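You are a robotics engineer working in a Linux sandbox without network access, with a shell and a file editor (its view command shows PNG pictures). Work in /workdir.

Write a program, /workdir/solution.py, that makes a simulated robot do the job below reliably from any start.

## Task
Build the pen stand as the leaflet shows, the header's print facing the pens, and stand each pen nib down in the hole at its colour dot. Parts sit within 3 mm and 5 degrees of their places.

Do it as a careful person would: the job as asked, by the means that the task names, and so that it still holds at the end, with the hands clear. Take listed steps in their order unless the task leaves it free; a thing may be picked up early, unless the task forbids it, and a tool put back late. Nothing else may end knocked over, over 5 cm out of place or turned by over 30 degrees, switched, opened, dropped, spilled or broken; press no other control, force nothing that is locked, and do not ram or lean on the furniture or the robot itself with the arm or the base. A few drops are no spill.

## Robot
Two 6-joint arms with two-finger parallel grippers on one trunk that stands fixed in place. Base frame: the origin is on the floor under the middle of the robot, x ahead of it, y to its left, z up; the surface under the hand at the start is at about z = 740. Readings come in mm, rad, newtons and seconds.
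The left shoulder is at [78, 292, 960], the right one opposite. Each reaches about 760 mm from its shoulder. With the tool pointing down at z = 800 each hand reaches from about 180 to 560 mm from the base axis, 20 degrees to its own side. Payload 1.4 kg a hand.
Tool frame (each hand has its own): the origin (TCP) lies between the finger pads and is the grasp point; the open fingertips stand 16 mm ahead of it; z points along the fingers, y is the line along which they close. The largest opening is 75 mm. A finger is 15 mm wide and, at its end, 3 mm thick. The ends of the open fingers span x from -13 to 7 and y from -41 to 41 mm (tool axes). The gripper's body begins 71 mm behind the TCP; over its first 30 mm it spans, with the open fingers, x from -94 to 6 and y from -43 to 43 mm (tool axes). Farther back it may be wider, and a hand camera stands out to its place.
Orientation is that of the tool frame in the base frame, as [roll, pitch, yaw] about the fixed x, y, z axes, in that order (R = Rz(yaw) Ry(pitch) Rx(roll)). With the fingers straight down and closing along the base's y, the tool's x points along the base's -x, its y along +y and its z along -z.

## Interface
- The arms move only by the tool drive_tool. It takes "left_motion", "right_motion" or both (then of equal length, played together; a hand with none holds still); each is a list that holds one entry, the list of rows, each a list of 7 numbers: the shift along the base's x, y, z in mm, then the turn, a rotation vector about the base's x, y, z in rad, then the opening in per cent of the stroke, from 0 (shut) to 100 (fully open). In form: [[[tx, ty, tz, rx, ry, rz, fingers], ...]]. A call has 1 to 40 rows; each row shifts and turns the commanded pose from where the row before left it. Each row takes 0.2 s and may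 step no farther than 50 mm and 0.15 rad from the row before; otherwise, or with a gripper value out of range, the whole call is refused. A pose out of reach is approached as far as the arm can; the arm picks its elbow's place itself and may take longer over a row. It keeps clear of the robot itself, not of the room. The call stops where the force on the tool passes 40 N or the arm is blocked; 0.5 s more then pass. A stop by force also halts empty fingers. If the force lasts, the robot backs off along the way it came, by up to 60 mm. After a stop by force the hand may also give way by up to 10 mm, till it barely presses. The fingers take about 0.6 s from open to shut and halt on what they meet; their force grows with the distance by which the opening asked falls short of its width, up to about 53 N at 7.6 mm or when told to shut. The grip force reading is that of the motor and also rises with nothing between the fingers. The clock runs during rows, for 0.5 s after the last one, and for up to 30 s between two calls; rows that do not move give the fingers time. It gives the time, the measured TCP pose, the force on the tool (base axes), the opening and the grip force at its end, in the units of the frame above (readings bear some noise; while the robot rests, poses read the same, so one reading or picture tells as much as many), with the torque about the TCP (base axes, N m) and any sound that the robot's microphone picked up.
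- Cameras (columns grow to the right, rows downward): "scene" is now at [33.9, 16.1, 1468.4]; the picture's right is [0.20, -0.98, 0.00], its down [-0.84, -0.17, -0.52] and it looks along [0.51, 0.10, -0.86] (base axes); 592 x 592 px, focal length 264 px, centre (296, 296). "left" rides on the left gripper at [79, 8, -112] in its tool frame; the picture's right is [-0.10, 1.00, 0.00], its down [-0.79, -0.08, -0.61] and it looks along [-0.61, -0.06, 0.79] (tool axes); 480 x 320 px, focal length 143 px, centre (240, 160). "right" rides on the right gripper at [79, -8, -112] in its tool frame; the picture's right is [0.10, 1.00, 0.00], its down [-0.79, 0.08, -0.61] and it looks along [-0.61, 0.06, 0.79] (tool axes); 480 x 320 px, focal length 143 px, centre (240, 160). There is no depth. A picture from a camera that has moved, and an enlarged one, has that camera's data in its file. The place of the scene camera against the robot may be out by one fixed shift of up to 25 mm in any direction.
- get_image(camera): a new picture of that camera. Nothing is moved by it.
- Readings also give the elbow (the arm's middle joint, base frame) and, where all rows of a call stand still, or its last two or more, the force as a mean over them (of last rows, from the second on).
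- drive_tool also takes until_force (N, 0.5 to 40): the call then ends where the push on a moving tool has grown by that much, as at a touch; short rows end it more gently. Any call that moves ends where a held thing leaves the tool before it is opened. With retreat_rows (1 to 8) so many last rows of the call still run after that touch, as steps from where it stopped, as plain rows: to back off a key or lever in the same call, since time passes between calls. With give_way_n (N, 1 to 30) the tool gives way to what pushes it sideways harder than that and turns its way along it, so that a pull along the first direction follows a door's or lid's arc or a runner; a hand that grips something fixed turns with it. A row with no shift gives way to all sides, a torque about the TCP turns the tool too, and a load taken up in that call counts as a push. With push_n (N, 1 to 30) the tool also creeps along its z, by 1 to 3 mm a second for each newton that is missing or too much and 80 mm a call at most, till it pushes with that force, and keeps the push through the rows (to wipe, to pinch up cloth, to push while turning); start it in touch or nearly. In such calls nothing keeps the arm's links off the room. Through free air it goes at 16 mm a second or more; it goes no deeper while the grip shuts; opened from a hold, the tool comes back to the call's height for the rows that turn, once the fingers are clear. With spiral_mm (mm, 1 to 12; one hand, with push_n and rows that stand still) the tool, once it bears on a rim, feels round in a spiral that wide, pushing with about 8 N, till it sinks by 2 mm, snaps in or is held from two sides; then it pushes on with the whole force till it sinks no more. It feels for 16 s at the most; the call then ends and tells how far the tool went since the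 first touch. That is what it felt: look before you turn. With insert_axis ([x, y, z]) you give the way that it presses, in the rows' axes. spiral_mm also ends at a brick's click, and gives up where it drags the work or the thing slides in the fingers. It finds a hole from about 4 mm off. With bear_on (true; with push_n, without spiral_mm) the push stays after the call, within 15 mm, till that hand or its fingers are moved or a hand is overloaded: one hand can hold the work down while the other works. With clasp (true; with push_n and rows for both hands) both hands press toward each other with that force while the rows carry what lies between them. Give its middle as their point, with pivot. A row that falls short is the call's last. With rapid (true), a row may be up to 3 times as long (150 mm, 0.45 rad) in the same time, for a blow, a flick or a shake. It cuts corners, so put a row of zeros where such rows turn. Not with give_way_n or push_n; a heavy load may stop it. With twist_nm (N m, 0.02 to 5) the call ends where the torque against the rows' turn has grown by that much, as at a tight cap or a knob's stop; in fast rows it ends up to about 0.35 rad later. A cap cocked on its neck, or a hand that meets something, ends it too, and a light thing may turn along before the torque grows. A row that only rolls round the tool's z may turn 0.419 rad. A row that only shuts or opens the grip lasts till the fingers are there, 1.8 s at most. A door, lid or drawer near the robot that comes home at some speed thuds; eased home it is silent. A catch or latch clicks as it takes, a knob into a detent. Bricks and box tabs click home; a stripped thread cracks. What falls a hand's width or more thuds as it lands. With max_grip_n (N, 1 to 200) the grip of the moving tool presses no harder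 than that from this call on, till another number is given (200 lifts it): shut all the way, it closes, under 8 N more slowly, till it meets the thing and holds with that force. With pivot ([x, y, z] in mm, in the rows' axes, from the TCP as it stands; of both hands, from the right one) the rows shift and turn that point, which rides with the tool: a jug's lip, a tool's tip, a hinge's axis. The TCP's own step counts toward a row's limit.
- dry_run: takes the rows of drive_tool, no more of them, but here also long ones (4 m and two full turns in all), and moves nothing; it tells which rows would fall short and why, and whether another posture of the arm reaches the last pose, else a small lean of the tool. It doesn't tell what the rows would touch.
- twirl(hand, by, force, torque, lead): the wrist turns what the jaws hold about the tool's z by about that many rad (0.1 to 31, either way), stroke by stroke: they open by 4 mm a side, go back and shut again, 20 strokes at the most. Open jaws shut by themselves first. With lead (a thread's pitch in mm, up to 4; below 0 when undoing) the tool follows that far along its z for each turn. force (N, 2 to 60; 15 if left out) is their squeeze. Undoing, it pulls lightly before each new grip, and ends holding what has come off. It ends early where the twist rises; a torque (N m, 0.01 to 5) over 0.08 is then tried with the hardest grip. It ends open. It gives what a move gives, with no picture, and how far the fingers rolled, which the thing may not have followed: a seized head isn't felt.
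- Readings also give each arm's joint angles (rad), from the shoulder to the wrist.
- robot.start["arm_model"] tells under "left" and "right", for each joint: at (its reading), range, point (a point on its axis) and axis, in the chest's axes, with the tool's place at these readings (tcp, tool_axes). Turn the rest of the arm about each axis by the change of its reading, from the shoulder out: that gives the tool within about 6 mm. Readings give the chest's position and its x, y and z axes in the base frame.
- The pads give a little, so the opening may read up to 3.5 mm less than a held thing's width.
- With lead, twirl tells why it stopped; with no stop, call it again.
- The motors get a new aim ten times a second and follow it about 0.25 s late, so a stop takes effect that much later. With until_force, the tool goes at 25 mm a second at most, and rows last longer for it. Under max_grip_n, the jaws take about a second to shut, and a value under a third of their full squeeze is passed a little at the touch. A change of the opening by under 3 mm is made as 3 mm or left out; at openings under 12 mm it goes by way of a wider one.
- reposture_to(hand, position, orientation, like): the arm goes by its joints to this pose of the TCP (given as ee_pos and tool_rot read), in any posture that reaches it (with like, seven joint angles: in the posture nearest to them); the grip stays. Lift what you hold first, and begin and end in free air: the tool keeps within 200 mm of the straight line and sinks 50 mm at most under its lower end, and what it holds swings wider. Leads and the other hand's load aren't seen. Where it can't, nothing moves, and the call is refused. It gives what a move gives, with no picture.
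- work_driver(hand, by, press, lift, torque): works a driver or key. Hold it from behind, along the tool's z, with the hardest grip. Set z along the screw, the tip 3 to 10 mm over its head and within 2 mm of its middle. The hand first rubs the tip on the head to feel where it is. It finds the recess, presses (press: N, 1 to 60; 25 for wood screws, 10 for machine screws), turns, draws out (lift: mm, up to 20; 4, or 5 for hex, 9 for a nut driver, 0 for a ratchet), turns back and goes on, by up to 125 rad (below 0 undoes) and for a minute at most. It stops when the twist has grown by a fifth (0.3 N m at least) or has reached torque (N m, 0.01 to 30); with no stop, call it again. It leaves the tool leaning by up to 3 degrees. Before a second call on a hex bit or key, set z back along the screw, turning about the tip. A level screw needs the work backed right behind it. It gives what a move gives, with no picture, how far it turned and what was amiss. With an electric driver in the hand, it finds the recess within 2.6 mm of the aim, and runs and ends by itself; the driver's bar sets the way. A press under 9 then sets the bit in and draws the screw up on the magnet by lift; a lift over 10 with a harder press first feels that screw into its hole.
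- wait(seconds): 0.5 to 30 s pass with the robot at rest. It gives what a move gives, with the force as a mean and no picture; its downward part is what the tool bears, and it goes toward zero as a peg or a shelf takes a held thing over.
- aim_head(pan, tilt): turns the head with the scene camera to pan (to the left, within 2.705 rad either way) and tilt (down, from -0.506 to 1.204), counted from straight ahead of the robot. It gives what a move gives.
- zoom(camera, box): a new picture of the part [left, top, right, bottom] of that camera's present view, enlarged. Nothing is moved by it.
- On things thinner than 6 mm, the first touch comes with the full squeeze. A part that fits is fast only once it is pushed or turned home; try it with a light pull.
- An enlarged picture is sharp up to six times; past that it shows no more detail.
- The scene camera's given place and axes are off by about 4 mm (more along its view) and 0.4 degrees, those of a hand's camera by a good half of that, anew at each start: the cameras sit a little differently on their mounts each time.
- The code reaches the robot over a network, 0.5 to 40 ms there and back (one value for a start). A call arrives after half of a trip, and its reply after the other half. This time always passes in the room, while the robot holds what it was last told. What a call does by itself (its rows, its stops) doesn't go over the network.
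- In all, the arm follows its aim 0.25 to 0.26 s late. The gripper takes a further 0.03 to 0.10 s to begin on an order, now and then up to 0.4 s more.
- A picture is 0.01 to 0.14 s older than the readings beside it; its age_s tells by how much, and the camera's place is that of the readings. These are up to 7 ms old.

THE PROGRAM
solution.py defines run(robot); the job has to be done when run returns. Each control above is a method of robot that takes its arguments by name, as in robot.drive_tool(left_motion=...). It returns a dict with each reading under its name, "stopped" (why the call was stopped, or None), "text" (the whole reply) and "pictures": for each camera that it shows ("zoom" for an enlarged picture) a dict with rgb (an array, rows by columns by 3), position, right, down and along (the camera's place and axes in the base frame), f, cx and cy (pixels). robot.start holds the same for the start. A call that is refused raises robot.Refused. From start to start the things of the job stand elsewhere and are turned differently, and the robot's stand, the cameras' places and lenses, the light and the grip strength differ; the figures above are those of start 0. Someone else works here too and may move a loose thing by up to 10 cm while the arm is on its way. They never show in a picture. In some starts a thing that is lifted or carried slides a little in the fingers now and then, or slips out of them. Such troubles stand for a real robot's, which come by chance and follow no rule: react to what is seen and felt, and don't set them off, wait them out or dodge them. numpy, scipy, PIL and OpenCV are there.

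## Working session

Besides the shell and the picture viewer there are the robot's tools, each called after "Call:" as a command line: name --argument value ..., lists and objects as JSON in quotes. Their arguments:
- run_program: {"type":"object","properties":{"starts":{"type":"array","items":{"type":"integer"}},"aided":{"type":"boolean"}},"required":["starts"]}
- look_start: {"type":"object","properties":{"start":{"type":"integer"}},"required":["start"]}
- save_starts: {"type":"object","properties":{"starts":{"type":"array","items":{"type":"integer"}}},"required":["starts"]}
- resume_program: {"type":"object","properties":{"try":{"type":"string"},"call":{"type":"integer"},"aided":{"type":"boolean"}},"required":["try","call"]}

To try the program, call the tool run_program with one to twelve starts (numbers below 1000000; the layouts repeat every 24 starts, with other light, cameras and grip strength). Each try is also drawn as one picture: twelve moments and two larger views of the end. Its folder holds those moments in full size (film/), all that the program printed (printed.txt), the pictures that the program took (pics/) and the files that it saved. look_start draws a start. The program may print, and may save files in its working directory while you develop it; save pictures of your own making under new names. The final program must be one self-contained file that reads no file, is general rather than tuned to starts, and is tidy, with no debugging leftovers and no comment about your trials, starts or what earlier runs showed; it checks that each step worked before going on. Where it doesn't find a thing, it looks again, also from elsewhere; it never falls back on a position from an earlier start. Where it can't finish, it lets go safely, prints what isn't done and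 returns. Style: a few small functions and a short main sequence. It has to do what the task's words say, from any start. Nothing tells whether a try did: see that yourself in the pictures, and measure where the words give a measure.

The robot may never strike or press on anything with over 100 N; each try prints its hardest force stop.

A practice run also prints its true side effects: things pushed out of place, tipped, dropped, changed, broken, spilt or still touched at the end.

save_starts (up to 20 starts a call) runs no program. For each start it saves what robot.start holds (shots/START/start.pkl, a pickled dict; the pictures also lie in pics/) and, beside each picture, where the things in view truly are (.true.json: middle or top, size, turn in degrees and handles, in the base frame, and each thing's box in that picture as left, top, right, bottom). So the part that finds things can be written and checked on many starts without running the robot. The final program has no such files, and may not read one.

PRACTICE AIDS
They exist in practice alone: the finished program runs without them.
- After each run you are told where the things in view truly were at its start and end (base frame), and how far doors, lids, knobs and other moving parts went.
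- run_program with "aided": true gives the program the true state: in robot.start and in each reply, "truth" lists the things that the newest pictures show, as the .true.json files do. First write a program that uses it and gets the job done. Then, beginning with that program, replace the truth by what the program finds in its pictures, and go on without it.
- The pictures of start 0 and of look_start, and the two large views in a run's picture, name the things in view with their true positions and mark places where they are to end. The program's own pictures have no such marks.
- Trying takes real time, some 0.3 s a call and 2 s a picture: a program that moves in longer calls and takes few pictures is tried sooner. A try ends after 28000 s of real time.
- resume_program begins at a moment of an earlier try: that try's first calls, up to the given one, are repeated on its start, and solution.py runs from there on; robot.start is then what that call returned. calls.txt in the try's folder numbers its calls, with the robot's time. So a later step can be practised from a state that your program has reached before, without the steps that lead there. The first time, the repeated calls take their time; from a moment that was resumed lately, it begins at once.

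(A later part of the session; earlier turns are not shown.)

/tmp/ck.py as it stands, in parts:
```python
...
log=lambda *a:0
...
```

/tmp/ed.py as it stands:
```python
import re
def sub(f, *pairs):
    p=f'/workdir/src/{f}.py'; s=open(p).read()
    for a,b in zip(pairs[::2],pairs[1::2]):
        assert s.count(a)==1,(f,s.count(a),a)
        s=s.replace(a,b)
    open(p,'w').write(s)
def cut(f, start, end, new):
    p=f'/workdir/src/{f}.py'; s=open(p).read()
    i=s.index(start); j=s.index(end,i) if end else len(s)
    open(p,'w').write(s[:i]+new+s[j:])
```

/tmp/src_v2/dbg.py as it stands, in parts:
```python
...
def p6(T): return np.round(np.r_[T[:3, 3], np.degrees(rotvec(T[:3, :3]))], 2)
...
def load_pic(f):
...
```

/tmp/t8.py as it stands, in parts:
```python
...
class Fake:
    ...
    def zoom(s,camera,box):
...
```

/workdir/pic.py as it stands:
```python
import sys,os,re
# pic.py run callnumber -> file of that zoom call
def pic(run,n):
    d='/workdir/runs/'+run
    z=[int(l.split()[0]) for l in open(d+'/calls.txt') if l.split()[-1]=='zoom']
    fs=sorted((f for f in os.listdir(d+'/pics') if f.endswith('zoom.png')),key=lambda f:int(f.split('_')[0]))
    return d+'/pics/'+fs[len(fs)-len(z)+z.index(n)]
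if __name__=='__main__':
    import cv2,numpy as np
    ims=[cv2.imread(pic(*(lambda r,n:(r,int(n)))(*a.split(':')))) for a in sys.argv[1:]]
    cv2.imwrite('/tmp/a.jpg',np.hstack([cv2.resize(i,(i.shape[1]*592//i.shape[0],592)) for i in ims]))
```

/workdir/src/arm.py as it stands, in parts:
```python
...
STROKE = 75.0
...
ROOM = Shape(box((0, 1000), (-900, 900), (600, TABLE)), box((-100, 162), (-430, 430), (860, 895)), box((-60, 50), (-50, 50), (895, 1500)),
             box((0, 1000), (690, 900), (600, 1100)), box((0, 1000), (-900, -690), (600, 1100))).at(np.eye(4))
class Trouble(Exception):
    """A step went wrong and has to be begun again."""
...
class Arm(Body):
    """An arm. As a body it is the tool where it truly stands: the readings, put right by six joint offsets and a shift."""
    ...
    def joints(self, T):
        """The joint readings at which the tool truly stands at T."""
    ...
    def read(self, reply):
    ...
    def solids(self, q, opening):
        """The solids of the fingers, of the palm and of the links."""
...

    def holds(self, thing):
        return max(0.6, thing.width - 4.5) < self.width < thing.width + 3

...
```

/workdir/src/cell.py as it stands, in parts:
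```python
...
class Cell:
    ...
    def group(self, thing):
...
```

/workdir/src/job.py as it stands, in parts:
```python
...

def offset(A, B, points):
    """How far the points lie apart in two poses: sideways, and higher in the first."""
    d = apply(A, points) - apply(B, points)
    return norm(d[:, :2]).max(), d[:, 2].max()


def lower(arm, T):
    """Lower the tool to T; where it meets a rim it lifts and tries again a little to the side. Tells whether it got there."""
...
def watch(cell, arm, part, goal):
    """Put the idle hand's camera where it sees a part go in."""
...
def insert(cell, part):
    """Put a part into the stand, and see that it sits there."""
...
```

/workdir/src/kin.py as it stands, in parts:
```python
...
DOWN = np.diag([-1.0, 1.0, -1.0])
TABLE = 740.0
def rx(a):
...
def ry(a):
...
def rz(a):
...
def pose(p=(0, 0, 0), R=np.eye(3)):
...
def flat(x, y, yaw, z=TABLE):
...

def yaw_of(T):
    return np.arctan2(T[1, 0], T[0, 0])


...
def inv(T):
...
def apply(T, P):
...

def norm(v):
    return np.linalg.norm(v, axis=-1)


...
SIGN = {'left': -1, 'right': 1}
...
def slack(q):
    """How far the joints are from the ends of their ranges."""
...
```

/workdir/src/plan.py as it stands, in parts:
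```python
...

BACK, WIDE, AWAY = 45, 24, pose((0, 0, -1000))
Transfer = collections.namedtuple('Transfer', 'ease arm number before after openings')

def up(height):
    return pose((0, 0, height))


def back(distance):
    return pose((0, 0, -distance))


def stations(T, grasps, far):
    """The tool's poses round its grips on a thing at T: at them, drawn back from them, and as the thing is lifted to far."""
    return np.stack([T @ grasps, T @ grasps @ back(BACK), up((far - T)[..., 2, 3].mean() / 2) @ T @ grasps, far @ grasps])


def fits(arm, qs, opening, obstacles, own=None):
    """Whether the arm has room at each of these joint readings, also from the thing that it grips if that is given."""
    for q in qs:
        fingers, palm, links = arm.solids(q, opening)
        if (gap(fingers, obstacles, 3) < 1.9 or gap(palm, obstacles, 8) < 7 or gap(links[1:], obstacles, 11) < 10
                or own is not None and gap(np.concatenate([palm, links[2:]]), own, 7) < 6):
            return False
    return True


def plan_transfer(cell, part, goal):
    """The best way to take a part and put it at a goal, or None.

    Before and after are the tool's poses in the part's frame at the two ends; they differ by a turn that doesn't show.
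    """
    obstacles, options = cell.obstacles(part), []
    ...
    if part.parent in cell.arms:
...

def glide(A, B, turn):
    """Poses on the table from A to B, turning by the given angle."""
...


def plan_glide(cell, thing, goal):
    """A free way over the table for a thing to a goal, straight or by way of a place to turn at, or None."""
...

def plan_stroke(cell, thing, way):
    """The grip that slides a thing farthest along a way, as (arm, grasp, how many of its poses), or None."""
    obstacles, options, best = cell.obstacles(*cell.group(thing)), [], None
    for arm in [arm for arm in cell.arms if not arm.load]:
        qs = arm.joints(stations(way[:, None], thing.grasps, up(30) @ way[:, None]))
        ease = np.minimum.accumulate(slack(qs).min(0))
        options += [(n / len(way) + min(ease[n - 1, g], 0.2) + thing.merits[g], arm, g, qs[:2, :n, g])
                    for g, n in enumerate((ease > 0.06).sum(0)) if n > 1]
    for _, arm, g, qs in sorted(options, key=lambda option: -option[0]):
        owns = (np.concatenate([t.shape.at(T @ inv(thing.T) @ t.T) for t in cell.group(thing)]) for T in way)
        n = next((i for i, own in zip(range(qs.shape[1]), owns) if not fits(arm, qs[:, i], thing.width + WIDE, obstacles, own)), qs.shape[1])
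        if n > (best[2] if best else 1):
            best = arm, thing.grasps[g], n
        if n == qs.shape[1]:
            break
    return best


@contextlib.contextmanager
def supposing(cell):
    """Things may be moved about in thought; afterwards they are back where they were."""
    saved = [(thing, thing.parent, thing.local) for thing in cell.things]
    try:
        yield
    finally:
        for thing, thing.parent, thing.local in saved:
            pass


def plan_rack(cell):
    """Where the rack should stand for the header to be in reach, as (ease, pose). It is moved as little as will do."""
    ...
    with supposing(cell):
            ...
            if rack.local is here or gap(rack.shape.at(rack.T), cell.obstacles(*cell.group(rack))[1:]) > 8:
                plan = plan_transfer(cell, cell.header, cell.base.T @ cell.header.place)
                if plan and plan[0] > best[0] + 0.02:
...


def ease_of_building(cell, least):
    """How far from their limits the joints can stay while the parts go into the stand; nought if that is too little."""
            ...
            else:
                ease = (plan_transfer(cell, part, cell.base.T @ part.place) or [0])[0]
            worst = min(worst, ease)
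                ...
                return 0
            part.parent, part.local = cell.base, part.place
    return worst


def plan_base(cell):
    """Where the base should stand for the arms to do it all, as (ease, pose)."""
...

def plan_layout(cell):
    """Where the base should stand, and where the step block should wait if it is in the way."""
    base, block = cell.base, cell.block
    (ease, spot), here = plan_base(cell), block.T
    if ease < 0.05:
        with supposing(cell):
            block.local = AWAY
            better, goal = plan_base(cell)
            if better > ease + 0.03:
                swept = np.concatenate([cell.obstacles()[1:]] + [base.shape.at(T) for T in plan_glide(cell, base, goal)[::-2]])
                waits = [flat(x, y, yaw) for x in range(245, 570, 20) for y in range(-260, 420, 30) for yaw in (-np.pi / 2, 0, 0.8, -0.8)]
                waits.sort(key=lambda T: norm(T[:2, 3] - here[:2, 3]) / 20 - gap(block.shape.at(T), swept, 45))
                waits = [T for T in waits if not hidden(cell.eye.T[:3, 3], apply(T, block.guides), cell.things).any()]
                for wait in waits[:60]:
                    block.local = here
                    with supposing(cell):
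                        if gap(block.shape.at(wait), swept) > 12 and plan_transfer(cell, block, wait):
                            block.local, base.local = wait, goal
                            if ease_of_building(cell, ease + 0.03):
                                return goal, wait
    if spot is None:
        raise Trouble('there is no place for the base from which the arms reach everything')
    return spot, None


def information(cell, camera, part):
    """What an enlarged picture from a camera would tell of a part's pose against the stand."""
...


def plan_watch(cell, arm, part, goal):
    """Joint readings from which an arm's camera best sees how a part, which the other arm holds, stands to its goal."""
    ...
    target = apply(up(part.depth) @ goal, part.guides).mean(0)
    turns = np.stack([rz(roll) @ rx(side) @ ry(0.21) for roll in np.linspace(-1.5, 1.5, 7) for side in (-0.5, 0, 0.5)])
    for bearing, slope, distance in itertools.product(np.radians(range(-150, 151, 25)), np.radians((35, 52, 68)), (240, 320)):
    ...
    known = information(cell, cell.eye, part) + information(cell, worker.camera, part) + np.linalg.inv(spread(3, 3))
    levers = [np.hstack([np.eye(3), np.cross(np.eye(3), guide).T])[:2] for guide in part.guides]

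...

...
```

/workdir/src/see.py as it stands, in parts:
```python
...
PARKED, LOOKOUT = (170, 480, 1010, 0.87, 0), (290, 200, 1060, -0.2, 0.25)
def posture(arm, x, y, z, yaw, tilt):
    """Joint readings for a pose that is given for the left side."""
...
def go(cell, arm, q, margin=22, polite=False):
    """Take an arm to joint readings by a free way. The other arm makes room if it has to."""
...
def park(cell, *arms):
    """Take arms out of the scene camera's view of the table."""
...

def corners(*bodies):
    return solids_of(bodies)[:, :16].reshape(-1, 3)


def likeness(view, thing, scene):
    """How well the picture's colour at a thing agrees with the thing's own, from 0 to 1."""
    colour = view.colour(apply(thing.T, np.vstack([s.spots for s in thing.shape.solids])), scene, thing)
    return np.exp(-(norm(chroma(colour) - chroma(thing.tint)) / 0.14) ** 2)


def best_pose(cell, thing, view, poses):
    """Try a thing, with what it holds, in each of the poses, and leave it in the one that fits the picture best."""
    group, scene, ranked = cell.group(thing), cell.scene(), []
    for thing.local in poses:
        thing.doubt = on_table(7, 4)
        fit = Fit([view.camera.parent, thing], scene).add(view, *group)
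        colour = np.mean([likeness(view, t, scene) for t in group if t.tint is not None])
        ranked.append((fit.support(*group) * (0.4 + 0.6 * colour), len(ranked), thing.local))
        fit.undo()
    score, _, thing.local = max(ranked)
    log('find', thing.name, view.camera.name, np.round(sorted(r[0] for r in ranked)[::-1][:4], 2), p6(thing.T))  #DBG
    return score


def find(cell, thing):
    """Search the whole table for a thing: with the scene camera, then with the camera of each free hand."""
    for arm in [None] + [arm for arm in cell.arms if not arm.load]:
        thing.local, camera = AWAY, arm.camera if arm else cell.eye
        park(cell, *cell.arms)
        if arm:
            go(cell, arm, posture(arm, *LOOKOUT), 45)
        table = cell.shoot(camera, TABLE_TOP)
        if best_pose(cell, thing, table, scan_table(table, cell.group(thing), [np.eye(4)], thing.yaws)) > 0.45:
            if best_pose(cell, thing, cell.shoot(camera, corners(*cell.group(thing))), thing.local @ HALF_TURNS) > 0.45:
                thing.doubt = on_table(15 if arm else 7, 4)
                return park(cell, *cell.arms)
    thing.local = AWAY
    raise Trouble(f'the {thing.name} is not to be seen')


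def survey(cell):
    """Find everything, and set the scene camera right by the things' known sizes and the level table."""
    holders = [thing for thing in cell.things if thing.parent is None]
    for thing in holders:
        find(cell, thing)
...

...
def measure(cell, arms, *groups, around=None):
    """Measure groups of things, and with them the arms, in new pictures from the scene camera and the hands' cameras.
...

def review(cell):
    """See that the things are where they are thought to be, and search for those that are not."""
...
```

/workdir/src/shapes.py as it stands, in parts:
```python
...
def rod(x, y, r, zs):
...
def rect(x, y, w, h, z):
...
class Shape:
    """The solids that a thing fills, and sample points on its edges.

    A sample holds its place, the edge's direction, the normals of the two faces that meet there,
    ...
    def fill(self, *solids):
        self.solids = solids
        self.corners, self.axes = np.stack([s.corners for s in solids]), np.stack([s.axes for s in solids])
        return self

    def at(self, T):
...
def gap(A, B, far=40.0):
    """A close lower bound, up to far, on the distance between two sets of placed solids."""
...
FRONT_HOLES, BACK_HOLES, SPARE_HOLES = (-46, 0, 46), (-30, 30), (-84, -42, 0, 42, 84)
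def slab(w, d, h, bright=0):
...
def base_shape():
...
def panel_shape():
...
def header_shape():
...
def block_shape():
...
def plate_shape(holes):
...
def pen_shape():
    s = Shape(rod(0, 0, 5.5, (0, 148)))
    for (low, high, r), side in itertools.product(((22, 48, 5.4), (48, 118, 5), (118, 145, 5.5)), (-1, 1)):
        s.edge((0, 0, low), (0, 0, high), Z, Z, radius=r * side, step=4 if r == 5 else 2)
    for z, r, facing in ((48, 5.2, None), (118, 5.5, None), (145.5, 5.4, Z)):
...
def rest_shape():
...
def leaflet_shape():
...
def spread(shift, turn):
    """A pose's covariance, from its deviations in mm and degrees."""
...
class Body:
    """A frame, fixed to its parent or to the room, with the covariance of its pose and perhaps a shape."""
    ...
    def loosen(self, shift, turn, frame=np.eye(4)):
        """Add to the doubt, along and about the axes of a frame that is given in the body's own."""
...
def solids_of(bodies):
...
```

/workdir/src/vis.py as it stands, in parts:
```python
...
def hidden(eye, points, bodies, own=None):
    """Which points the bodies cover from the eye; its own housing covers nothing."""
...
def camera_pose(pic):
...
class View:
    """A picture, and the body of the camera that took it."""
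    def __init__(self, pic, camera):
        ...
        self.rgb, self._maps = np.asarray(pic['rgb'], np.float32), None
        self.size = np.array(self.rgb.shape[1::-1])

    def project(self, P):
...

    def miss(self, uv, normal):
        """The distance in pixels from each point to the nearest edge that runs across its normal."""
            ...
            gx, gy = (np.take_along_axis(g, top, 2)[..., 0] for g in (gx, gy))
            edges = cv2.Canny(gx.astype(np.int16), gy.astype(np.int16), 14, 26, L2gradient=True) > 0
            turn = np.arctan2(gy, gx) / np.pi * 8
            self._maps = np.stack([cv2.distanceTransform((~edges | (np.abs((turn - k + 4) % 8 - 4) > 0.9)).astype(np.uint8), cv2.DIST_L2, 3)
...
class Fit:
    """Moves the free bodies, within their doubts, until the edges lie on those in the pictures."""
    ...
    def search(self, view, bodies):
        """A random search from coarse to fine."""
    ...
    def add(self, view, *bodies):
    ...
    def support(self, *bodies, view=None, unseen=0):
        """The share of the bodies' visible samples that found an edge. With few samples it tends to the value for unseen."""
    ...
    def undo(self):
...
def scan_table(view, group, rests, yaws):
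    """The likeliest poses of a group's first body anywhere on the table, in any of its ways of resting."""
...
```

```bash
cd /workdir && cat > /tmp/tb.py <<'E'
exec(open('/tmp/ck.py').read())
import re
ims=[]
for run in sys.argv[1:]:
    L=[l.split() for l in open(f'/workdir/runs/{run}/calls.txt')]
    n=int(re.search(r'call (\d+)',[l for l in open(f'/workdir/runs/{run}/log.txt') if 'TROUBLE' in l][0]).group(1))
    best=None
    for l in L[n:]:
        if l[-1]=='zoom':
            p=load_pic(pic(run,int(l[0])))
            if p['rgb'].shape[0]==592 and p['f']<560: best=l[0]; break
    print(run,n,best,p['f']); ims.append(p['rgb'][...,::-1])
cv2.imwrite('/tmp/a.jpg',np.hstack([cv2.resize(i,None,fx=1.3,fy=1.3,interpolation=cv2.INTER_CUBIC) for i in ims]))
E
python3 /tmp/tb.py 019_start40 019_start42
```

```text
019_start40 438 449 403.3
019_start42 294 304 362.0
```

View /tmp/a.jpg

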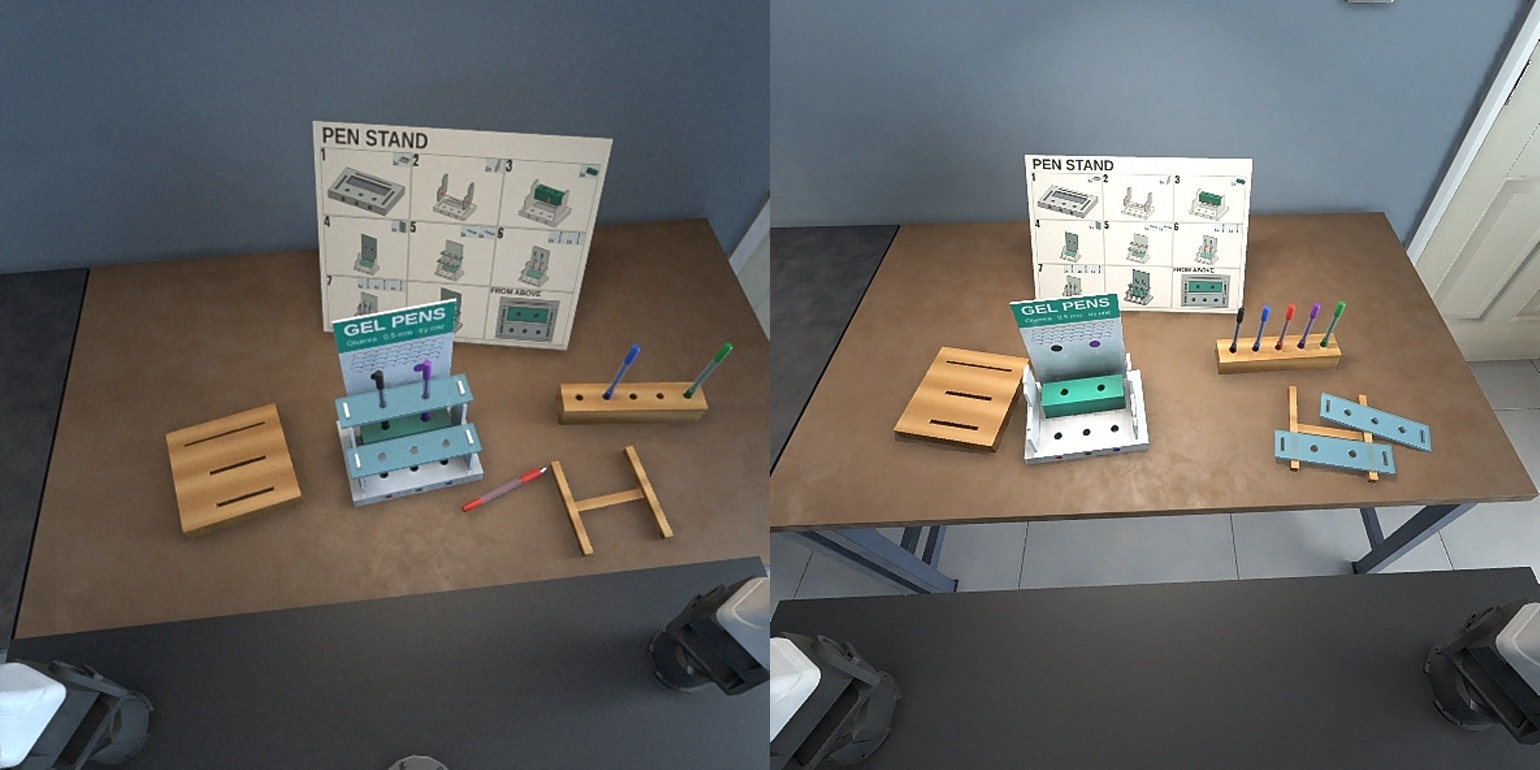

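```bash
cd /workdir && sed -n '438,470p' runs/019_start40/calls.txt | tr '\n' ';'; grep -A8 "look 95" runs/019_start40/log.txt | cut -c1-200; grep find runs/019_start40/log.txt | tail -8; python3 - <<'E'
import cv2,numpy as np,sys
sys.path.insert(0,'/workdir')
from pic import pic
a=cv2.imread(pic('019_start40',449))[330:420,335:445]
b=cv2.imread('/workdir/runs/019_start40/look091.jpg')
cv2.imwrite('/tmp/a.jpg',np.hstack([cv2.resize(a,(489,400),interpolation=cv2.INTER_CUBIC),b]))
E
```

```text
438 700.3 s drive_tool;439 701.5 s drive_tool;440 702.6 s drive_tool;441 704.0 s drive_tool;442 708.7 s drive_tool;443 714.5 s drive_tool;444 714.5 s zoom;445 714.7 s zoom;446 714.8 s zoom;447 714.9 s zoom;448 715.0 s zoom;449 715.2 s zoom;450 720.1 s drive_tool;451 720.2 s zoom;452 725.0 s drive_tool;453 728.5 s drive_tool;454 728.6 s zoom;455 731.1 s drive_tool;456 732.3 s drive_tool;457 733.6 s drive_tool;458 737.2 s drive_tool;459 737.2 s zoom;460 737.3 s zoom;461 737.4 s zoom;462 737.5 s zoom;463 737.7 s zoom;464 737.8 s zoom;465 742.8 s drive_tool;466 742.9 s zoom;467 747.7 s drive_tool;468 751.3 s drive_tool;469 751.3 s zoom;470 753.8 s drive_tool;  look 95 penblo:90 pen:78 pen:83 all 85 z 1.0
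   review pen 0.78
   review pen 0.83
  look 96 pen:32 all 32 z 0.0
   SUSPECTS ['pen']
  look 97 pen:32 all 32 z 0.0
find pen scene [0.29 0.29 0.29 0.29] [ 467.52 -363.92  740.      0.     -0.     45.  ]
   route left 1 45 60 60
find pen left [0.27 0.27 0.27 0.27] [ 546.26 -177.52  740.     -0.      0.    -52.5 ]
find pen left [0.29 0.27 0.27 0.27] [ 543.51 -178.33  740.     -0.      0.     30.  ]
find pen right [0. 0. 0. 0.] [677.  -29.  740.    0.    0.   22.5]
find pen scene [0.35 0.35 0.35 0.35] [ 467.62 -364.09  740.     -0.      0.     45.  ]
find pen left [0.31 0.31 0.29 0.29] [ 540.53 -179.51  740.     -0.     -0.     30.  ]
find pen right [0.37 0.37 0.   0.  ] [ 579.51 -320.14  740.      0.      0.    142.5 ]
find pen scene [0.29 0.29 0.29 0.29] [ 467.52 -363.93  740.      0.     -0.     45.  ]
find pen left [0.28 0.27 0.27 0.27] [ 534.44 -170.69  740.     -0.     -0.    -90.  ]
find pen right [0.37 0.37 0.37 0.36] [ 614.09 -328.81  740.      0.      0.    142.5 ]
```

View /tmp/a.jpg

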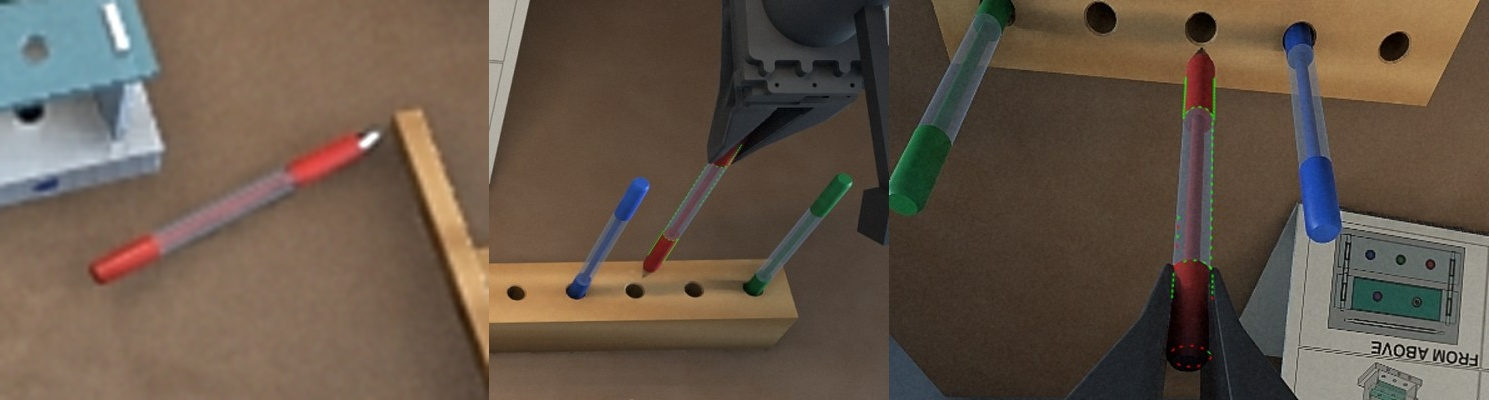

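```bash
cd /workdir && grep -n "CHECKPOINT" runs/019_start36/log.txt | tail -6; python3 - <<'E'
import cv2,numpy as np,sys
sys.path.insert(0,'/workdir')
from pic import pic
L=[l.split() for l in open('runs/019_start36/calls.txt')]
z=[int(l[0]) for l in L if l[-1]=='zoom']
tri=[n for n in z if n+1 in z and n+2 in z and n-1 not in z and n>500]
print(tri)
n=tri[-5] 
ims=[cv2.imread(pic('019_start36',k)) for k in (tri[-5]+1,tri[-4]+1,tri[0]+1)]
print([i.shape for i in ims])
cv2.imwrite('/tmp/a.jpg',np.hstack([cv2.resize(i,(i.shape[1]*420//i.shape[0],420)) for i in ims]))
E
```

```text
277:CHECKPOINT 349 t 520.1
315:CHECKPOINT 397 t 594.5
353:CHECKPOINT 445 t 667.6
386:CHECKPOINT 487 t 732.6
428:CHECKPOINT 541 t 816.9
465:CHECKPOINT 588 t 882.5
[502, 507, 513, 519, 525, 532, 539, 555, 560, 566, 572, 579, 586, 591]
[(320, 480, 3), (320, 480, 3), (320, 480, 3)]
```

View /tmp/a.jpg

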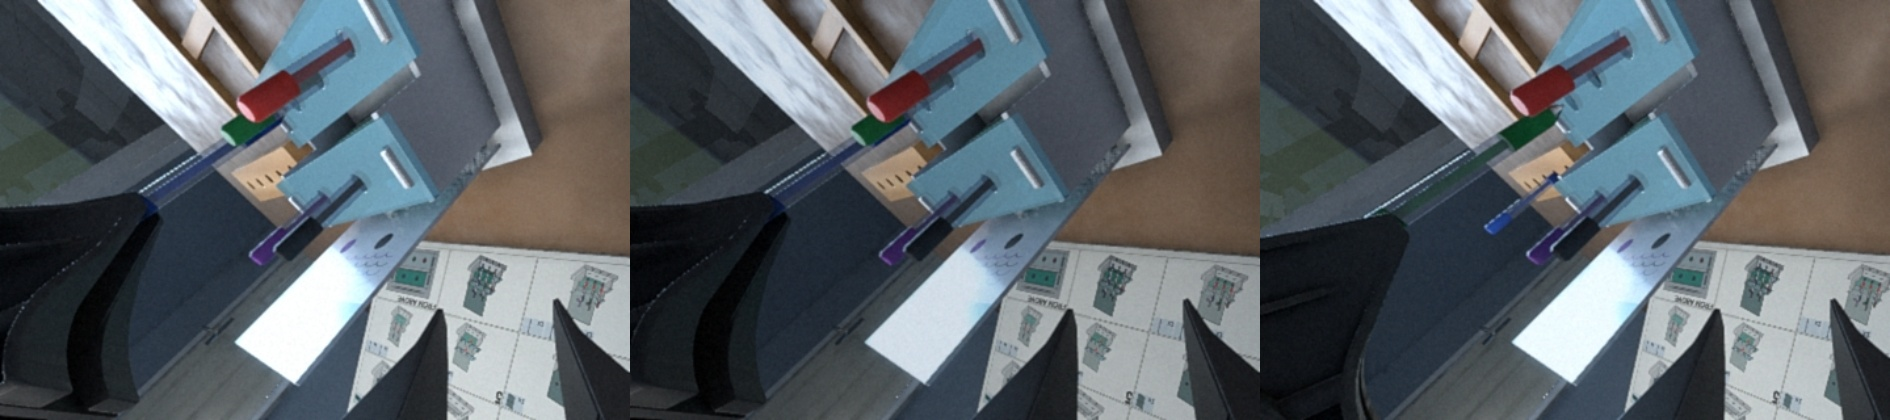

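```bash
cd /workdir && cp -r src /tmp/src_v3 && cat > src/cell.py <<'E'


# ---------------------------------------------------------------- the things of the job

WHITE, GREEN, BLUE, WOOD = (200, 203, 210), (60, 145, 130), (92, 132, 152), (150, 112, 72)
TABLE_TOP = np.array(rect(450, 0, 560, 1000, TABLE) + rect(800, 0, 0, 600, 1010))
AWAY = pose((-3000, 0, 3000))
HALF_TURNS = np.stack([flat(0, 0, a, 0) for a in (0, np.pi)])
ALL_TURNS = np.stack([flat(0, 0, a, 0) for a in np.arange(24) * np.pi / 12])
Grip = collections.namedtuple('Grip', 'pose merit width')


def grips(width, points, turns, tilts, middle=(0, 0), depths=(16,), frame=np.eye(4)):
    """Tool poses on a thing, with the fingertips past the point by the depth. Upright, deep and near the middle is best."""
    return [Grip(frame @ pose(p, rz(turn) @ ry(-tilt) @ DOWN) @ back(16 - depth),
                 depth / 200 - abs(tilt) / 8 - norm(p[:2] - middle) / 500, width)
            for p, turn, tilt, depth in itertools.product(np.array(points, float), np.radians(turns), np.radians(tilts), depths)]


def pinches(width, thickness, points, turns):
    """Grips on a thin thing that has fallen on its side, with the fingertips right down on the table."""
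    depths = {tilt: (thickness / 2 + 0.5 - 6 * np.cos(np.radians(tilt))) / np.sin(np.radians(tilt)) for tilt in (52, 60, 68, 78, 90)}
    return [grip for tilt in depths for grip in grips(width, points, turns, (tilt, -tilt), points[0][:2], (depths[tilt],))]


class Slot(Body):
    """A place for a part, in a holder or on the table.

    The part comes to it from the approach. Over the last stretch, depth, it is guided; the very last bit, fall, it may slide by itself.
    """

    def __init__(self, local, holder=None, approach=(0, 0, 25), depth=10, fall=0):
        super().__init__(local, parent=holder)
        self.approach, self.lift, self.depth, self.fall = pose(approach), approach[2], depth, fall

    def far(self):
        return self.T @ inv(self.local) @ self.approach @ self.local


class Thing(Body):
    """Something on the table, with its colour and the ways to grip it."""

    def __init__(self, name, shape, tint, grips=(), yaws=np.arange(0, 360, 7.5)):
        super().__init__(AWAY, shape, name=name)
        self.tint, self.grips, self.yaws, self.rests, self.fallen = tint, grips, yaws, [np.eye(4)], False

    def stir(self, scale):
        """Allow for what it may have moved since it was last seen."""
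        if isinstance(self.parent, Arm):
            self.loosen(*scale * np.array([(1, 0.1, 1), (0.1, 0.5, 0.1)]), inv(self.local))
        elif self.parent:
            self.loosen(0.1 * scale, np.multiply(self.wobble, scale))
        elif self.fallen:
            self.loosen(0.7 * scale, 0.5 * scale, pose(self.shape.middle))
        else:
            self.loosen(*scale * np.array([(0.5, 0.5, 0.03), (0.02, 0.02, 0.2)]))


class Part(Thing):
    """A thing that goes from its berth to its place in the stand, led by its guides. Its turns leave it looking the same."""

    def __init__(self, name, shape, tint, grips, berth, place, guides, turns=HALF_TURNS[:1], wobble=0.03, rests=(), spares=()):
        super().__init__(name, shape, tint, grips)
        self.place, self.guides, self.turns, self.wobble, self.spares = place, np.array(guides, float), turns, wobble, list(spares)
        self.lying = [pose(-R @ shape.middle * (1, 1, 0) - Z * (shape.corners @ R[2]).min(), R) for R in rests or [np.eye(3)]]
        self.sit(berth)

    def sit(self, slot):
        self.parent, self.local, self.berth = slot.parent, slot.local, slot

    def come_loose(self, T):
        """It is in no slot: it may lie in any way, and may need other grips."""
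        self.berth = Slot(self.berth.T, approach=(0, 0, self.place.depth + 15))
        self.grips, self.rests = self.grips + self.spares * (not self.fallen), self.lying
        self.parent, self.local, self.fallen = None, T, True


def make_holders():
    rims = range(-30, 31, 10)
    back_rim = grips(31, [(x, 55, 22) for x in (-40, 0, 40)], (0, 180), rims, depths=(6,))
    side_rims = grips(31, [(x, 18, 22) for x in (-82, 82)], (90, 270), rims, depths=(6,))
    return (Thing('base', base_shape(), WHITE, back_rim + side_rims),
            Thing('rack', slab(170, 170, 26, 1), WOOD, grips(22, [(x, -74, 26) for x in (-12, 8, 28)], (0, 180), rims, (0, -74), (8,))),
            Thing('plate rest', rest_shape(), WOOD), Thing('pen block', slab(220, 50, 40, 1), WOOD),
            Thing('leaflet', leaflet_shape(), WHITE, yaws=np.arange(-135, -45, 2)))


def make_panel(side, base, rack):
    points = [(0, 28, 102), (0, 28, 110), (0, 28, 116), (0, 14, 96), (0, 42, 96)]
    return Part(('right' if side > 0 else 'left') + ' side panel', panel_shape(), WHITE,
                grips(5, points, (90, -90), range(-45, 46, 9), (0, 12)) + grips(5, [(0, 20, 98)], (90, -90), range(-45, 46, 9), (0, 12), (28,)),
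                Slot(flat(8, -60 if side > 0 else -5, side * np.pi / 2, 11), rack, (0, 0, 32), 15),
                Slot(pose((80 * side, -10, 7)), base, (0, 0, 34), 15), [(0, -40, 0), (0, 40, 0)],
                rests=[ry(np.pi / 2), ry(-np.pi / 2)], spares=pinches(52, 5, [(0, 28, 80), (0, 28, 95)], (0, 180)))


def make_block(base):
    def over(face):
        points = [(x, 0, 9) for x in (0, 20, -20, 40, -40)]
        return grips(42 + face % 2 * 4, points, (0,), range(-60, 61, 10), frame=pose((0, 0, 23), rx(face * np.pi / 2)))
    return Part('step block', block_shape(), GREEN, over(0), Slot(AWAY), Slot(pose((0, 18, 16)), base, (0, 0, 120), 6),
                rect(0, 0, 132, 42, 0), HALF_TURNS, rests=[rx(0), rx(np.pi / 2), rx(np.pi), ry(np.pi / 2)], spares=over(1) + over(2) + over(3))


def make_header(base, rack):
    points = [(x, 0, z) for x in (0, 30, -30, 60, -60) for z in (222, 205, 190)] + [(x, 0, z) for x in (-62, 62) for z in (165, 135, 105)]
    return Part('header', header_shape(), WHITE, grips(3, points, (0, 180), range(-90, 91, 10)),
                Slot(pose((0, 54.5, 11), rx(-0.04)), rack, (0, 0, 24), 15), Slot(pose((0, 56, 7)), base, (0, 10, 29), 15),
                [(-60, 0, 0), (60, 0, 0)], wobble=(0.25, 0.03, 0.03), rests=[rx(np.pi / 2), rx(-np.pi / 2)])


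def make_plate(name, holes, y, place, base, rest):
    points = [(s * x, 0, 3) for s in (1, -1) for x in (10, 35, 58, 68, 74, 80)]
    return Part(name, plate_shape(holes), BLUE, grips(46, points, (0,), range(-60, 61, 5), depths=(1.5, 3.5, 6)),
                Slot(pose((0, y, 14)), rest), Slot(pose(place), base, (0, -12, 28), 10, 4), [(-80, 0, 0), (80, 0, 0)], HALF_TURNS)


def make_pen(x, hole, base, tray):
    return Part('pen', pen_shape(), None, grips(11, [(0, 0, 132)], (0,), range(0, 71, 10)), Slot(pose((x, 0, 6)), tray, (0, 0, 50), 34, 4),
                Slot(pose(hole), base, (0, 0, 98), 75, 4), [(0, 0, 0), (0, 0, 60)], ALL_TURNS, (0.25, 0.25, 0),
                rests=[ry(np.pi / 2)], spares=pinches(11, 11, [(0, 0, z) for z in (132, 108, 74)], (0,)))


def chroma(rgb):
    return (np.array(rgb) + 12) / (np.sum(rgb) + 36)


def on_table(shift, turn):
    return spread((shift, shift, 0), (0, 0, turn))


class Cell:
    """The robot and everything round it, as far as it is known. The parts are in the leaflet's order."""

    def __init__(self, robot):
        self.robot, self.arms, self.surveyed = robot, [Arm(robot, hand) for hand in SIGN], False
        self.arms[0].other, self.arms[1].other = self.arms[::-1]
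        base, rack, rest, tray, _ = holders = self.base, self.rack, self.rest, self.tray, self.leaflet = make_holders()
        holes = [(x, 18, 44) for x in BACK_HOLES] + [(x, -38, 4) for x in FRONT_HOLES]
        self.block, self.header = make_block(base), make_header(base, rack)
        self.pens = [make_pen(x, hole, base, tray) for x, hole in zip(SPARE_HOLES, holes)]
        self.parts = [make_panel(1, base, rack), make_panel(-1, base, rack), self.block, self.header,
                      make_plate('front plate', FRONT_HOLES, 40, (0, -38, 72), base, rest),
                      make_plate('back plate', BACK_HOLES, -40, (0, 18, 114), base, rest), *self.pens]
        self.things = [*holders, *self.parts]
        self.lenses, T = robot.start['pictures'], camera_pose(robot.start['pictures']['scene'])
        self.head = Body(pose(T[:3, 3]), doubt=spread((0, 0, 14), (0.4, 0.4, 0)))
        self.eye = Body(pose(R=T[:3, :3]), parent=self.head, name='scene')

    def group(self, thing):
        """A thing and what it holds; or a part, its holder and the rest that is in there."""
        holder = thing.parent or thing
        return [thing] + [t for t in self.things if t is not thing and holder in (t, t.parent)]

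    def scene(self):
        return self.things + [b for arm in self.arms for b in arm.bodies()]

    def obstacles(self, *but):
        return np.concatenate([ROOM, solids_of([t for t in self.things if t not in but])])

    def shoot(self, camera, points, pad=8):
        """An enlarged picture of the given points."""
        whole = View(self.lenses[camera.name], camera)
        uv = whole.project(points).clip(0, whole.size)
        half = np.maximum(np.ptp(uv, axis=0) / 2 + pad, 40)
        half = np.minimum((half / whole.size).max(), 0.5) * whole.size
        middle = ((uv.min(0) + uv.max(0)) / 2).clip(half, whole.size - half)
        reply = self.robot.zoom(camera=camera.name, box=[round(v) for v in (*(middle - half), *(middle + half))])
        return View(reply['pictures']['zoom'], camera)
E
cat > /tmp/e5.py <<'E'
exec(open('/tmp/ed.py').read())
sub('kin','''def yaw_of(T):''','''def up(height):
    return pose((0, 0, height))


def back(distance):
    return pose((0, 0, -distance))


def yaw_of(T):''')
sub('shapes','''np.stack([s.axes for s in solids])
        return self''','''np.stack([s.axes for s in solids])
        self.middle, self.spots = (self.corners.min((0, 1)) + self.corners.max((0, 1))) / 2, np.vstack([s.spots for s in solids])
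        return self''','''    """The solids that a thing fills, and sample points on its edges.
''','''    """The solids that a thing fills, spots that show its colour, and sample points on its edges.
''','''    s = Shape(rod(0, 0, 5.5, (0, 148)))
''','''    s = Shape(rod(0, 0, 5.5, (0, 148)))
    s.spots = rod(0, 0, 5.5, (128, 140)).corners
''')
sub('arm','''    def holds(self, thing):
        return max(0.6, thing.width - 4.5) < self.width < thing.width + 3''','''    def holds(self, width):
        return max(0.6, width - 4.5) < self.width < width + 3''')
cut('plan','BACK, WIDE, AWAY','def stations','''BACK, WIDE = 45, 24
Transfer = collections.namedtuple('Transfer', 'ease arm number width before after openings')


''')
sub('plan','''        if (gap(fingers, obstacles, 3) < 1.9 or gap(palm, obstacles, 8) < 7 or gap(links[1:], obstacles, 11) < 10
                or own is not None and gap(np.concatenate([palm, links[2:]]), own, 7) < 6):''',
'''        if (fingers[:, :16, 2].min() < TABLE - 1.8 or gap(fingers, obstacles[1:], 3) < 1.9 or gap(palm, obstacles, 8) < 7
                or gap(links[1:], obstacles, 11) < 10 or own is not None and gap(np.concatenate([palm, links[2:]]), own, 7) < 6):''')
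cut('plan','def plan_transfer','def glide','''def plan_transfer(cell, part, slot):
    """The best way to take a part and put it in a slot, or None.

    Before and after are the tool's poses in the part's frame at the two ends; they differ by a turn that doesn't show.
    """
    obstacles, options, arms, choice = cell.obstacles(part), [], cell.arms, part.grips
    ends = [(part.T, up(part.berth.lift) @ part.T), (up(slot.fall) @ slot.T, slot.far())]
    if part.parent in arms:
        arms, choice, ends[0] = [part.parent], [Grip(inv(part.local), 0, part.parent.plan.width)], ends[1]
    grasps, merits, widths = map(np.array, zip(*choice))
    qs = {(arm, k): arm.joints(stations(T, part.turns @ grasps[:, None], far)) for arm in arms for k, (T, far) in enumerate(ends)}
    for arm in arms:
        ease = np.minimum(slack(qs[arm, 0]).min(0)[:, :, None], slack(qs[arm, 1]).min(0)[:, None])
        travel = np.abs(qs[arm, 0][0][:, :, None] - qs[arm, 1][0][:, None]).sum(-1)
        score = np.minimum(ease, 0.25) + merits[:, None, None] - 0.015 * travel
        options += [(score[n], ease[n], arm, *n) for n in zip(*np.nonzero(ease > 0.04))]

    @functools.cache
    def play(arm, g, turn, k):
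        """By how much the fingers can open at that end."""
        at, own, widest = qs[arm, k][:, g, turn], part.shape.at(ends[k][0]), 0
        if fits(arm, at[[0, 2, 3]], widths[g], obstacles):
            for extra in itertools.takewhile(lambda e: fits(arm, at[:2], min(widths[g] + e, STROKE), obstacles, own), (10, WIDE, 50)):
                widest = extra
        return widest

    for least, (_, ease, arm, g, i, j) in itertools.product((WIDE, 10), sorted(options, key=lambda option: -option[0])):
        if play(arm, g, j, 1) and play(arm, g, i, 0) >= least:
            openings = widths[g] + play(arm, g, i, 0), widths[g] + play(arm, g, j, 1)
            return Transfer(ease, arm, g, widths[g], part.turns[i] @ grasps[g], part.turns[j] @ grasps[g], openings)
    return None


def table_slots(cell, part, obstacles):
    """Places for a part on the table, in the scene camera's sight. The near ones that have much room come first."""
    here, others, ranked = apply(part.T, part.shape.middle), [t for t in cell.things if t is not part], []
    for x, y, rest in itertools.product(range(245, 570, 25), range(-320, 420, 35), part.rests):
        for yaw in np.arange(0, 2 * np.pi / (1 + (len(part.turns) == 2)), np.pi / 4):
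            T = flat(x, y, yaw) @ rest
            room = gap(part.shape.at(T), obstacles, 45)
            if room > 12 and not hidden(cell.eye.T[:3, 3], apply(T, part.guides), others).any():
                ranked.append((norm((x, y) - here[:2]) / 20 - room, len(ranked), Slot(T)))
    return [slot for *_, slot in sorted(ranked)]


def plan_detour(cell, part):
    """A slot to put a part in meanwhile, from which a new grip takes it to its place."""
    slots = table_slots(cell, part, cell.obstacles(part)[1:])[:500] if part.fallen or part is cell.block else []
    for slot in [part.berth] * (part.parent in cell.arms) + slots:
        with supposing(cell):
            part.sit(slot)
            onward = plan_transfer(cell, part, part.place)
        if onward and (onward.ease > 0.1 or slot is part.berth) and plan_transfer(cell, part, slot):
            return slot
    raise Trouble(f'no hand can take the {part.name} to its place')


''')
cut('plan','def plan_stroke','def plan_rack','''def plan_stroke(cell, thing, way):
    """The grip that slides a thing farthest along a way, as (arm, grip, how many of its poses), or None."""
    obstacles, options, best = cell.obstacles(*cell.group(thing)), [], None
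    for arm in [arm for arm in cell.arms if not arm.load]:
        qs = arm.joints(stations(way[:, None], np.stack([grip.pose for grip in thing.grips]), up(30) @ way[:, None]))
        ease = np.minimum.accumulate(slack(qs).min(0))
        options += [(n / len(way) + min(ease[n - 1, g], 0.2) + thing.grips[g].merit, arm, thing.grips[g], qs[:2, :n, g])
                    for g, n in enumerate((ease > 0.06).sum(0)) if n > 1]
    for _, arm, grip, qs in sorted(options, key=lambda option: -option[0]):
        owns = (np.concatenate([t.shape.at(T @ inv(thing.T) @ t.T) for t in cell.group(thing)]) for T in way)
        n = next((i for i, own in zip(range(qs.shape[1]), owns) if not fits(arm, qs[:, i], grip.width + WIDE, obstacles, own)), qs.shape[1])
        if n > (best[2] if best else 1):
            best = arm, grip, n
        if n == qs.shape[1]:
            break
    return best


@contextlib.contextmanager
def supposing(cell):
    """Things may be moved about in thought; afterwards they are back where they were."""
    saved = [dict(vars(thing)) for thing in cell.things]
    try:
        yield
    finally:
        for thing, state in zip(cell.things, saved):
            vars(thing).update(state)


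''')
sub('plan','plan_transfer(cell, cell.header, cell.base.T @ cell.header.place)','plan_transfer(cell, cell.header, cell.header.place)',
'plan_transfer(cell, part, cell.base.T @ part.place) or','plan_transfer(cell, part, part.place) or',
'part.parent, part.local = cell.base, part.place','part.sit(part.place)')
cut('plan','def plan_layout','def information','''def plan_layout(cell):
    """Where the base should stand, and where the step block should wait if it is in the way."""
    base, block = cell.base, cell.block
    ease, spot = plan_base(cell)
    if ease < 0.05:
        with supposing(cell):
            block.local = AWAY
            better, goal = plan_base(cell)
            way = plan_glide(cell, base, goal) if better > ease + 0.03 else None
        if way is not None:
            swept = np.concatenate([cell.obstacles(block)[1:]] + [base.shape.at(T) for T in way[::-2]])
            for wait in table_slots(cell, block, swept)[:60]:
                with supposing(cell):
                    if plan_transfer(cell, block, wait):
                        block.local, base.local = wait.local, goal
                        if ease_of_building(cell, ease + 0.03):
                            return goal, wait
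    if spot is None:
        raise Trouble('there is no place for the base from which the arms reach everything')
    return spot, None


''')
cut('plan','def plan_watch','    turns = np.stack([rz(roll)','''def plan_watch(cell, arm, part, slot):
    """Joint readings from which an arm's camera best sees a part, and how it stands to a slot if the other arm holds it."""
    worker, start, options = arm.other, arm.q, [arm.q]
    stops = [worker.q] + ([worker.joints(slot.T @ inv(part.local))] if slot else [])
    obstacles = np.concatenate([cell.obstacles()] + [solids for q in stops for solids in worker.solids(q, STROKE)])
    target = apply(up(slot.depth) @ slot.T if slot else part.T, part.guides).mean(0)
''')
sub('plan','np.cross(np.eye(3), guide).T])[:2] for','np.cross(np.eye(3), guide).T])[:2 if slot else 3] for')

sub('vis','''        self.size = np.array(self.rgb.shape[1::-1])
''','''        self.size, self.taken = np.array(self.rgb.shape[1::-1]), np.zeros(self.rgb.shape[:2], np.uint8)
''','''    def miss(self, uv, normal):''','''    def discount(self, bodies, printed):
        """Mark the edges that known bodies account for, and all that is printed on some of them."""
        for e in (Edges(self, body, bodies) for body in bodies):
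            half = e.tangent * 3 * self.f / norm(e.P - self.camera.T[:3, 3])[:, None]
            cv2.polylines(self.taken, list(np.rint(np.stack([e.uv - half, e.uv + half], 1)).astype(np.int32)), False, 1, 3)
            if e.body in printed and len(e.uv) > 2:
                cv2.fillConvexPoly(self.taken, cv2.convexHull(np.rint(e.uv).astype(np.int32)), 1)

    def miss(self, uv, normal):''','''14, 26, L2gradient=True) > 0
''','''14, 26, L2gradient=True) > 255 * self.taken
''')
cut('see','def likeness','def survey','''def likeness(view, thing, scene):
    """How well the picture's colour at a thing agrees with the thing's own, from 0 to 1."""
    colour = view.colour(apply(thing.T, thing.shape.spots), scene, thing)
    return np.exp(-(norm(chroma(colour) - chroma(thing.tint)) / 0.14) ** 2)


def best_pose(cell, thing, view, poses):
    """Try a thing, with what it holds, in each of the poses, and leave it in the one that fits the picture best. Gives a score."""
    group, scene, ranked = cell.group(thing), cell.scene(), []
    for thing.local in poses:
        thing.doubt = spread(0, 0)
        thing.stir(14)
        fit = Fit([view.camera.parent, thing], scene).add(view, *group)
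        hits = np.concatenate([e.hits & ~view.taken[tuple(e.uv.astype(int).clip(0, view.size - 1).T[::-1])] for e in fit.sets])
        colour = 0.4 + 0.6 * np.mean([likeness(view, t, scene) for t in group if t.tint is not None] or 1)
        ranked.append((colour * (2 * hits.sum() - len(hits)), colour * hits.sum() / (len(hits) + 8), len(ranked), thing.local))
        fit.undo()
    _, score, _, thing.local = max(ranked)
    log('find', thing.name, view.camera.name, np.round(sorted(r[:2] for r in ranked)[::-1][:4], 2).tolist(), p6(thing.T))  #DBG
    return score


def locate(cell, thing, camera):
    """Search one camera's view of the table for a thing, and make sure in a close view. Tells whether it is found."""
    def shoot(points):
        view = cell.shoot(camera, points)
        view.discount([t for t in cell.things if t not in cell.group(thing)], (cell.leaflet, cell.header))
        return view

    table, slots = shoot(TABLE_TOP), [thing.berth.T, thing.place.T] if thing.fallen else []
    if best_pose(cell, thing, table, scan_table(table, cell.group(thing), thing.rests, thing.yaws) + slots) < 0.35:
        return False
    spot = min((thing.T @ inv(rest) for rest in thing.rests), key=lambda T: -T[2, 2])
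    poses = [thing.T] + [spot @ turn @ rest for turn in HALF_TURNS for rest in thing.rests]
    return best_pose(cell, thing, shoot(corners(*cell.group(thing))), poses) > 0.45


def find(cell, thing):
    """Search the whole table for a thing: with the scene camera, then with the camera of each free hand."""
    for arm in [None] + [arm for arm in cell.arms if not arm.load]:
        thing.local = AWAY
        park(cell, *cell.arms)
        if arm:
            go(cell, arm, posture(arm, *LOOKOUT), 45)
        if locate(cell, thing, arm.camera if arm else cell.eye):
            return park(cell, *cell.arms)
    thing.local = AWAY
    raise Trouble(f'the {thing.name} is not to be seen')


''')
sub('see','''def corners(*bodies):''','''def watch(cell, arm, part, slot=None):
    """Put a hand's camera where it sees a part well, and the slot that it is to go into."""
    for q in plan_watch(cell, arm, part, slot):
        with contextlib.suppress(Trouble):
            return q is arm.q or go(cell, arm, q, polite=True)


def corners(*bodies):''')
cut('see','def review',None,'''def inspect(cell, part):
    """See from two sides how a fallen part lies; it may have fallen into its place."""
    arm = min((arm for arm in cell.arms if not arm.load), key=lambda arm: SIGN[arm.hand] * part.T[1, 3])
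    watch(cell, arm, part)
    measure(cell, [arm], cell.group(cell.base), [part])
    log('FALLEN', part.name, p6(part.T), apply(part.T, part.shape.middle))  #DBG
    if max(offset(part.T, part.place.T, part.guides)) < 3:
        part.sit(part.place)
    park(cell, arm)


def review(cell):
    """See that the things are where they are thought to be, and search for those that are not."""
    for thing in cell.things:
        if thing.parent is None and thing is not cell.leaflet:
            try:
                fit = measure(cell, [], cell.group(thing))
            except Trouble:
                find(cell, thing)
                fit = measure(cell, [], cell.group(thing))
            for part in cell.group(thing)[1:]:
                log('   review', part.name, round(fit.support(part, unseen=0.8), 2))  #DBG
                if fit.support(part, unseen=0.8) < 0.25:
                    part.come_loose(AWAY)
            if thing.fallen:
                inspect(cell, thing)
''')
sub('kin','''def norm(v):''','''def offset(A, B, points):
    """How far the points lie apart in two poses: sideways, and higher in the first."""
    d = apply(A, points) - apply(B, points)
    return norm(d[:, :2]).max(), d[:, 2].max()


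def norm(v):''')
E
python3 /tmp/e5.py
```

```text
(no output)
```

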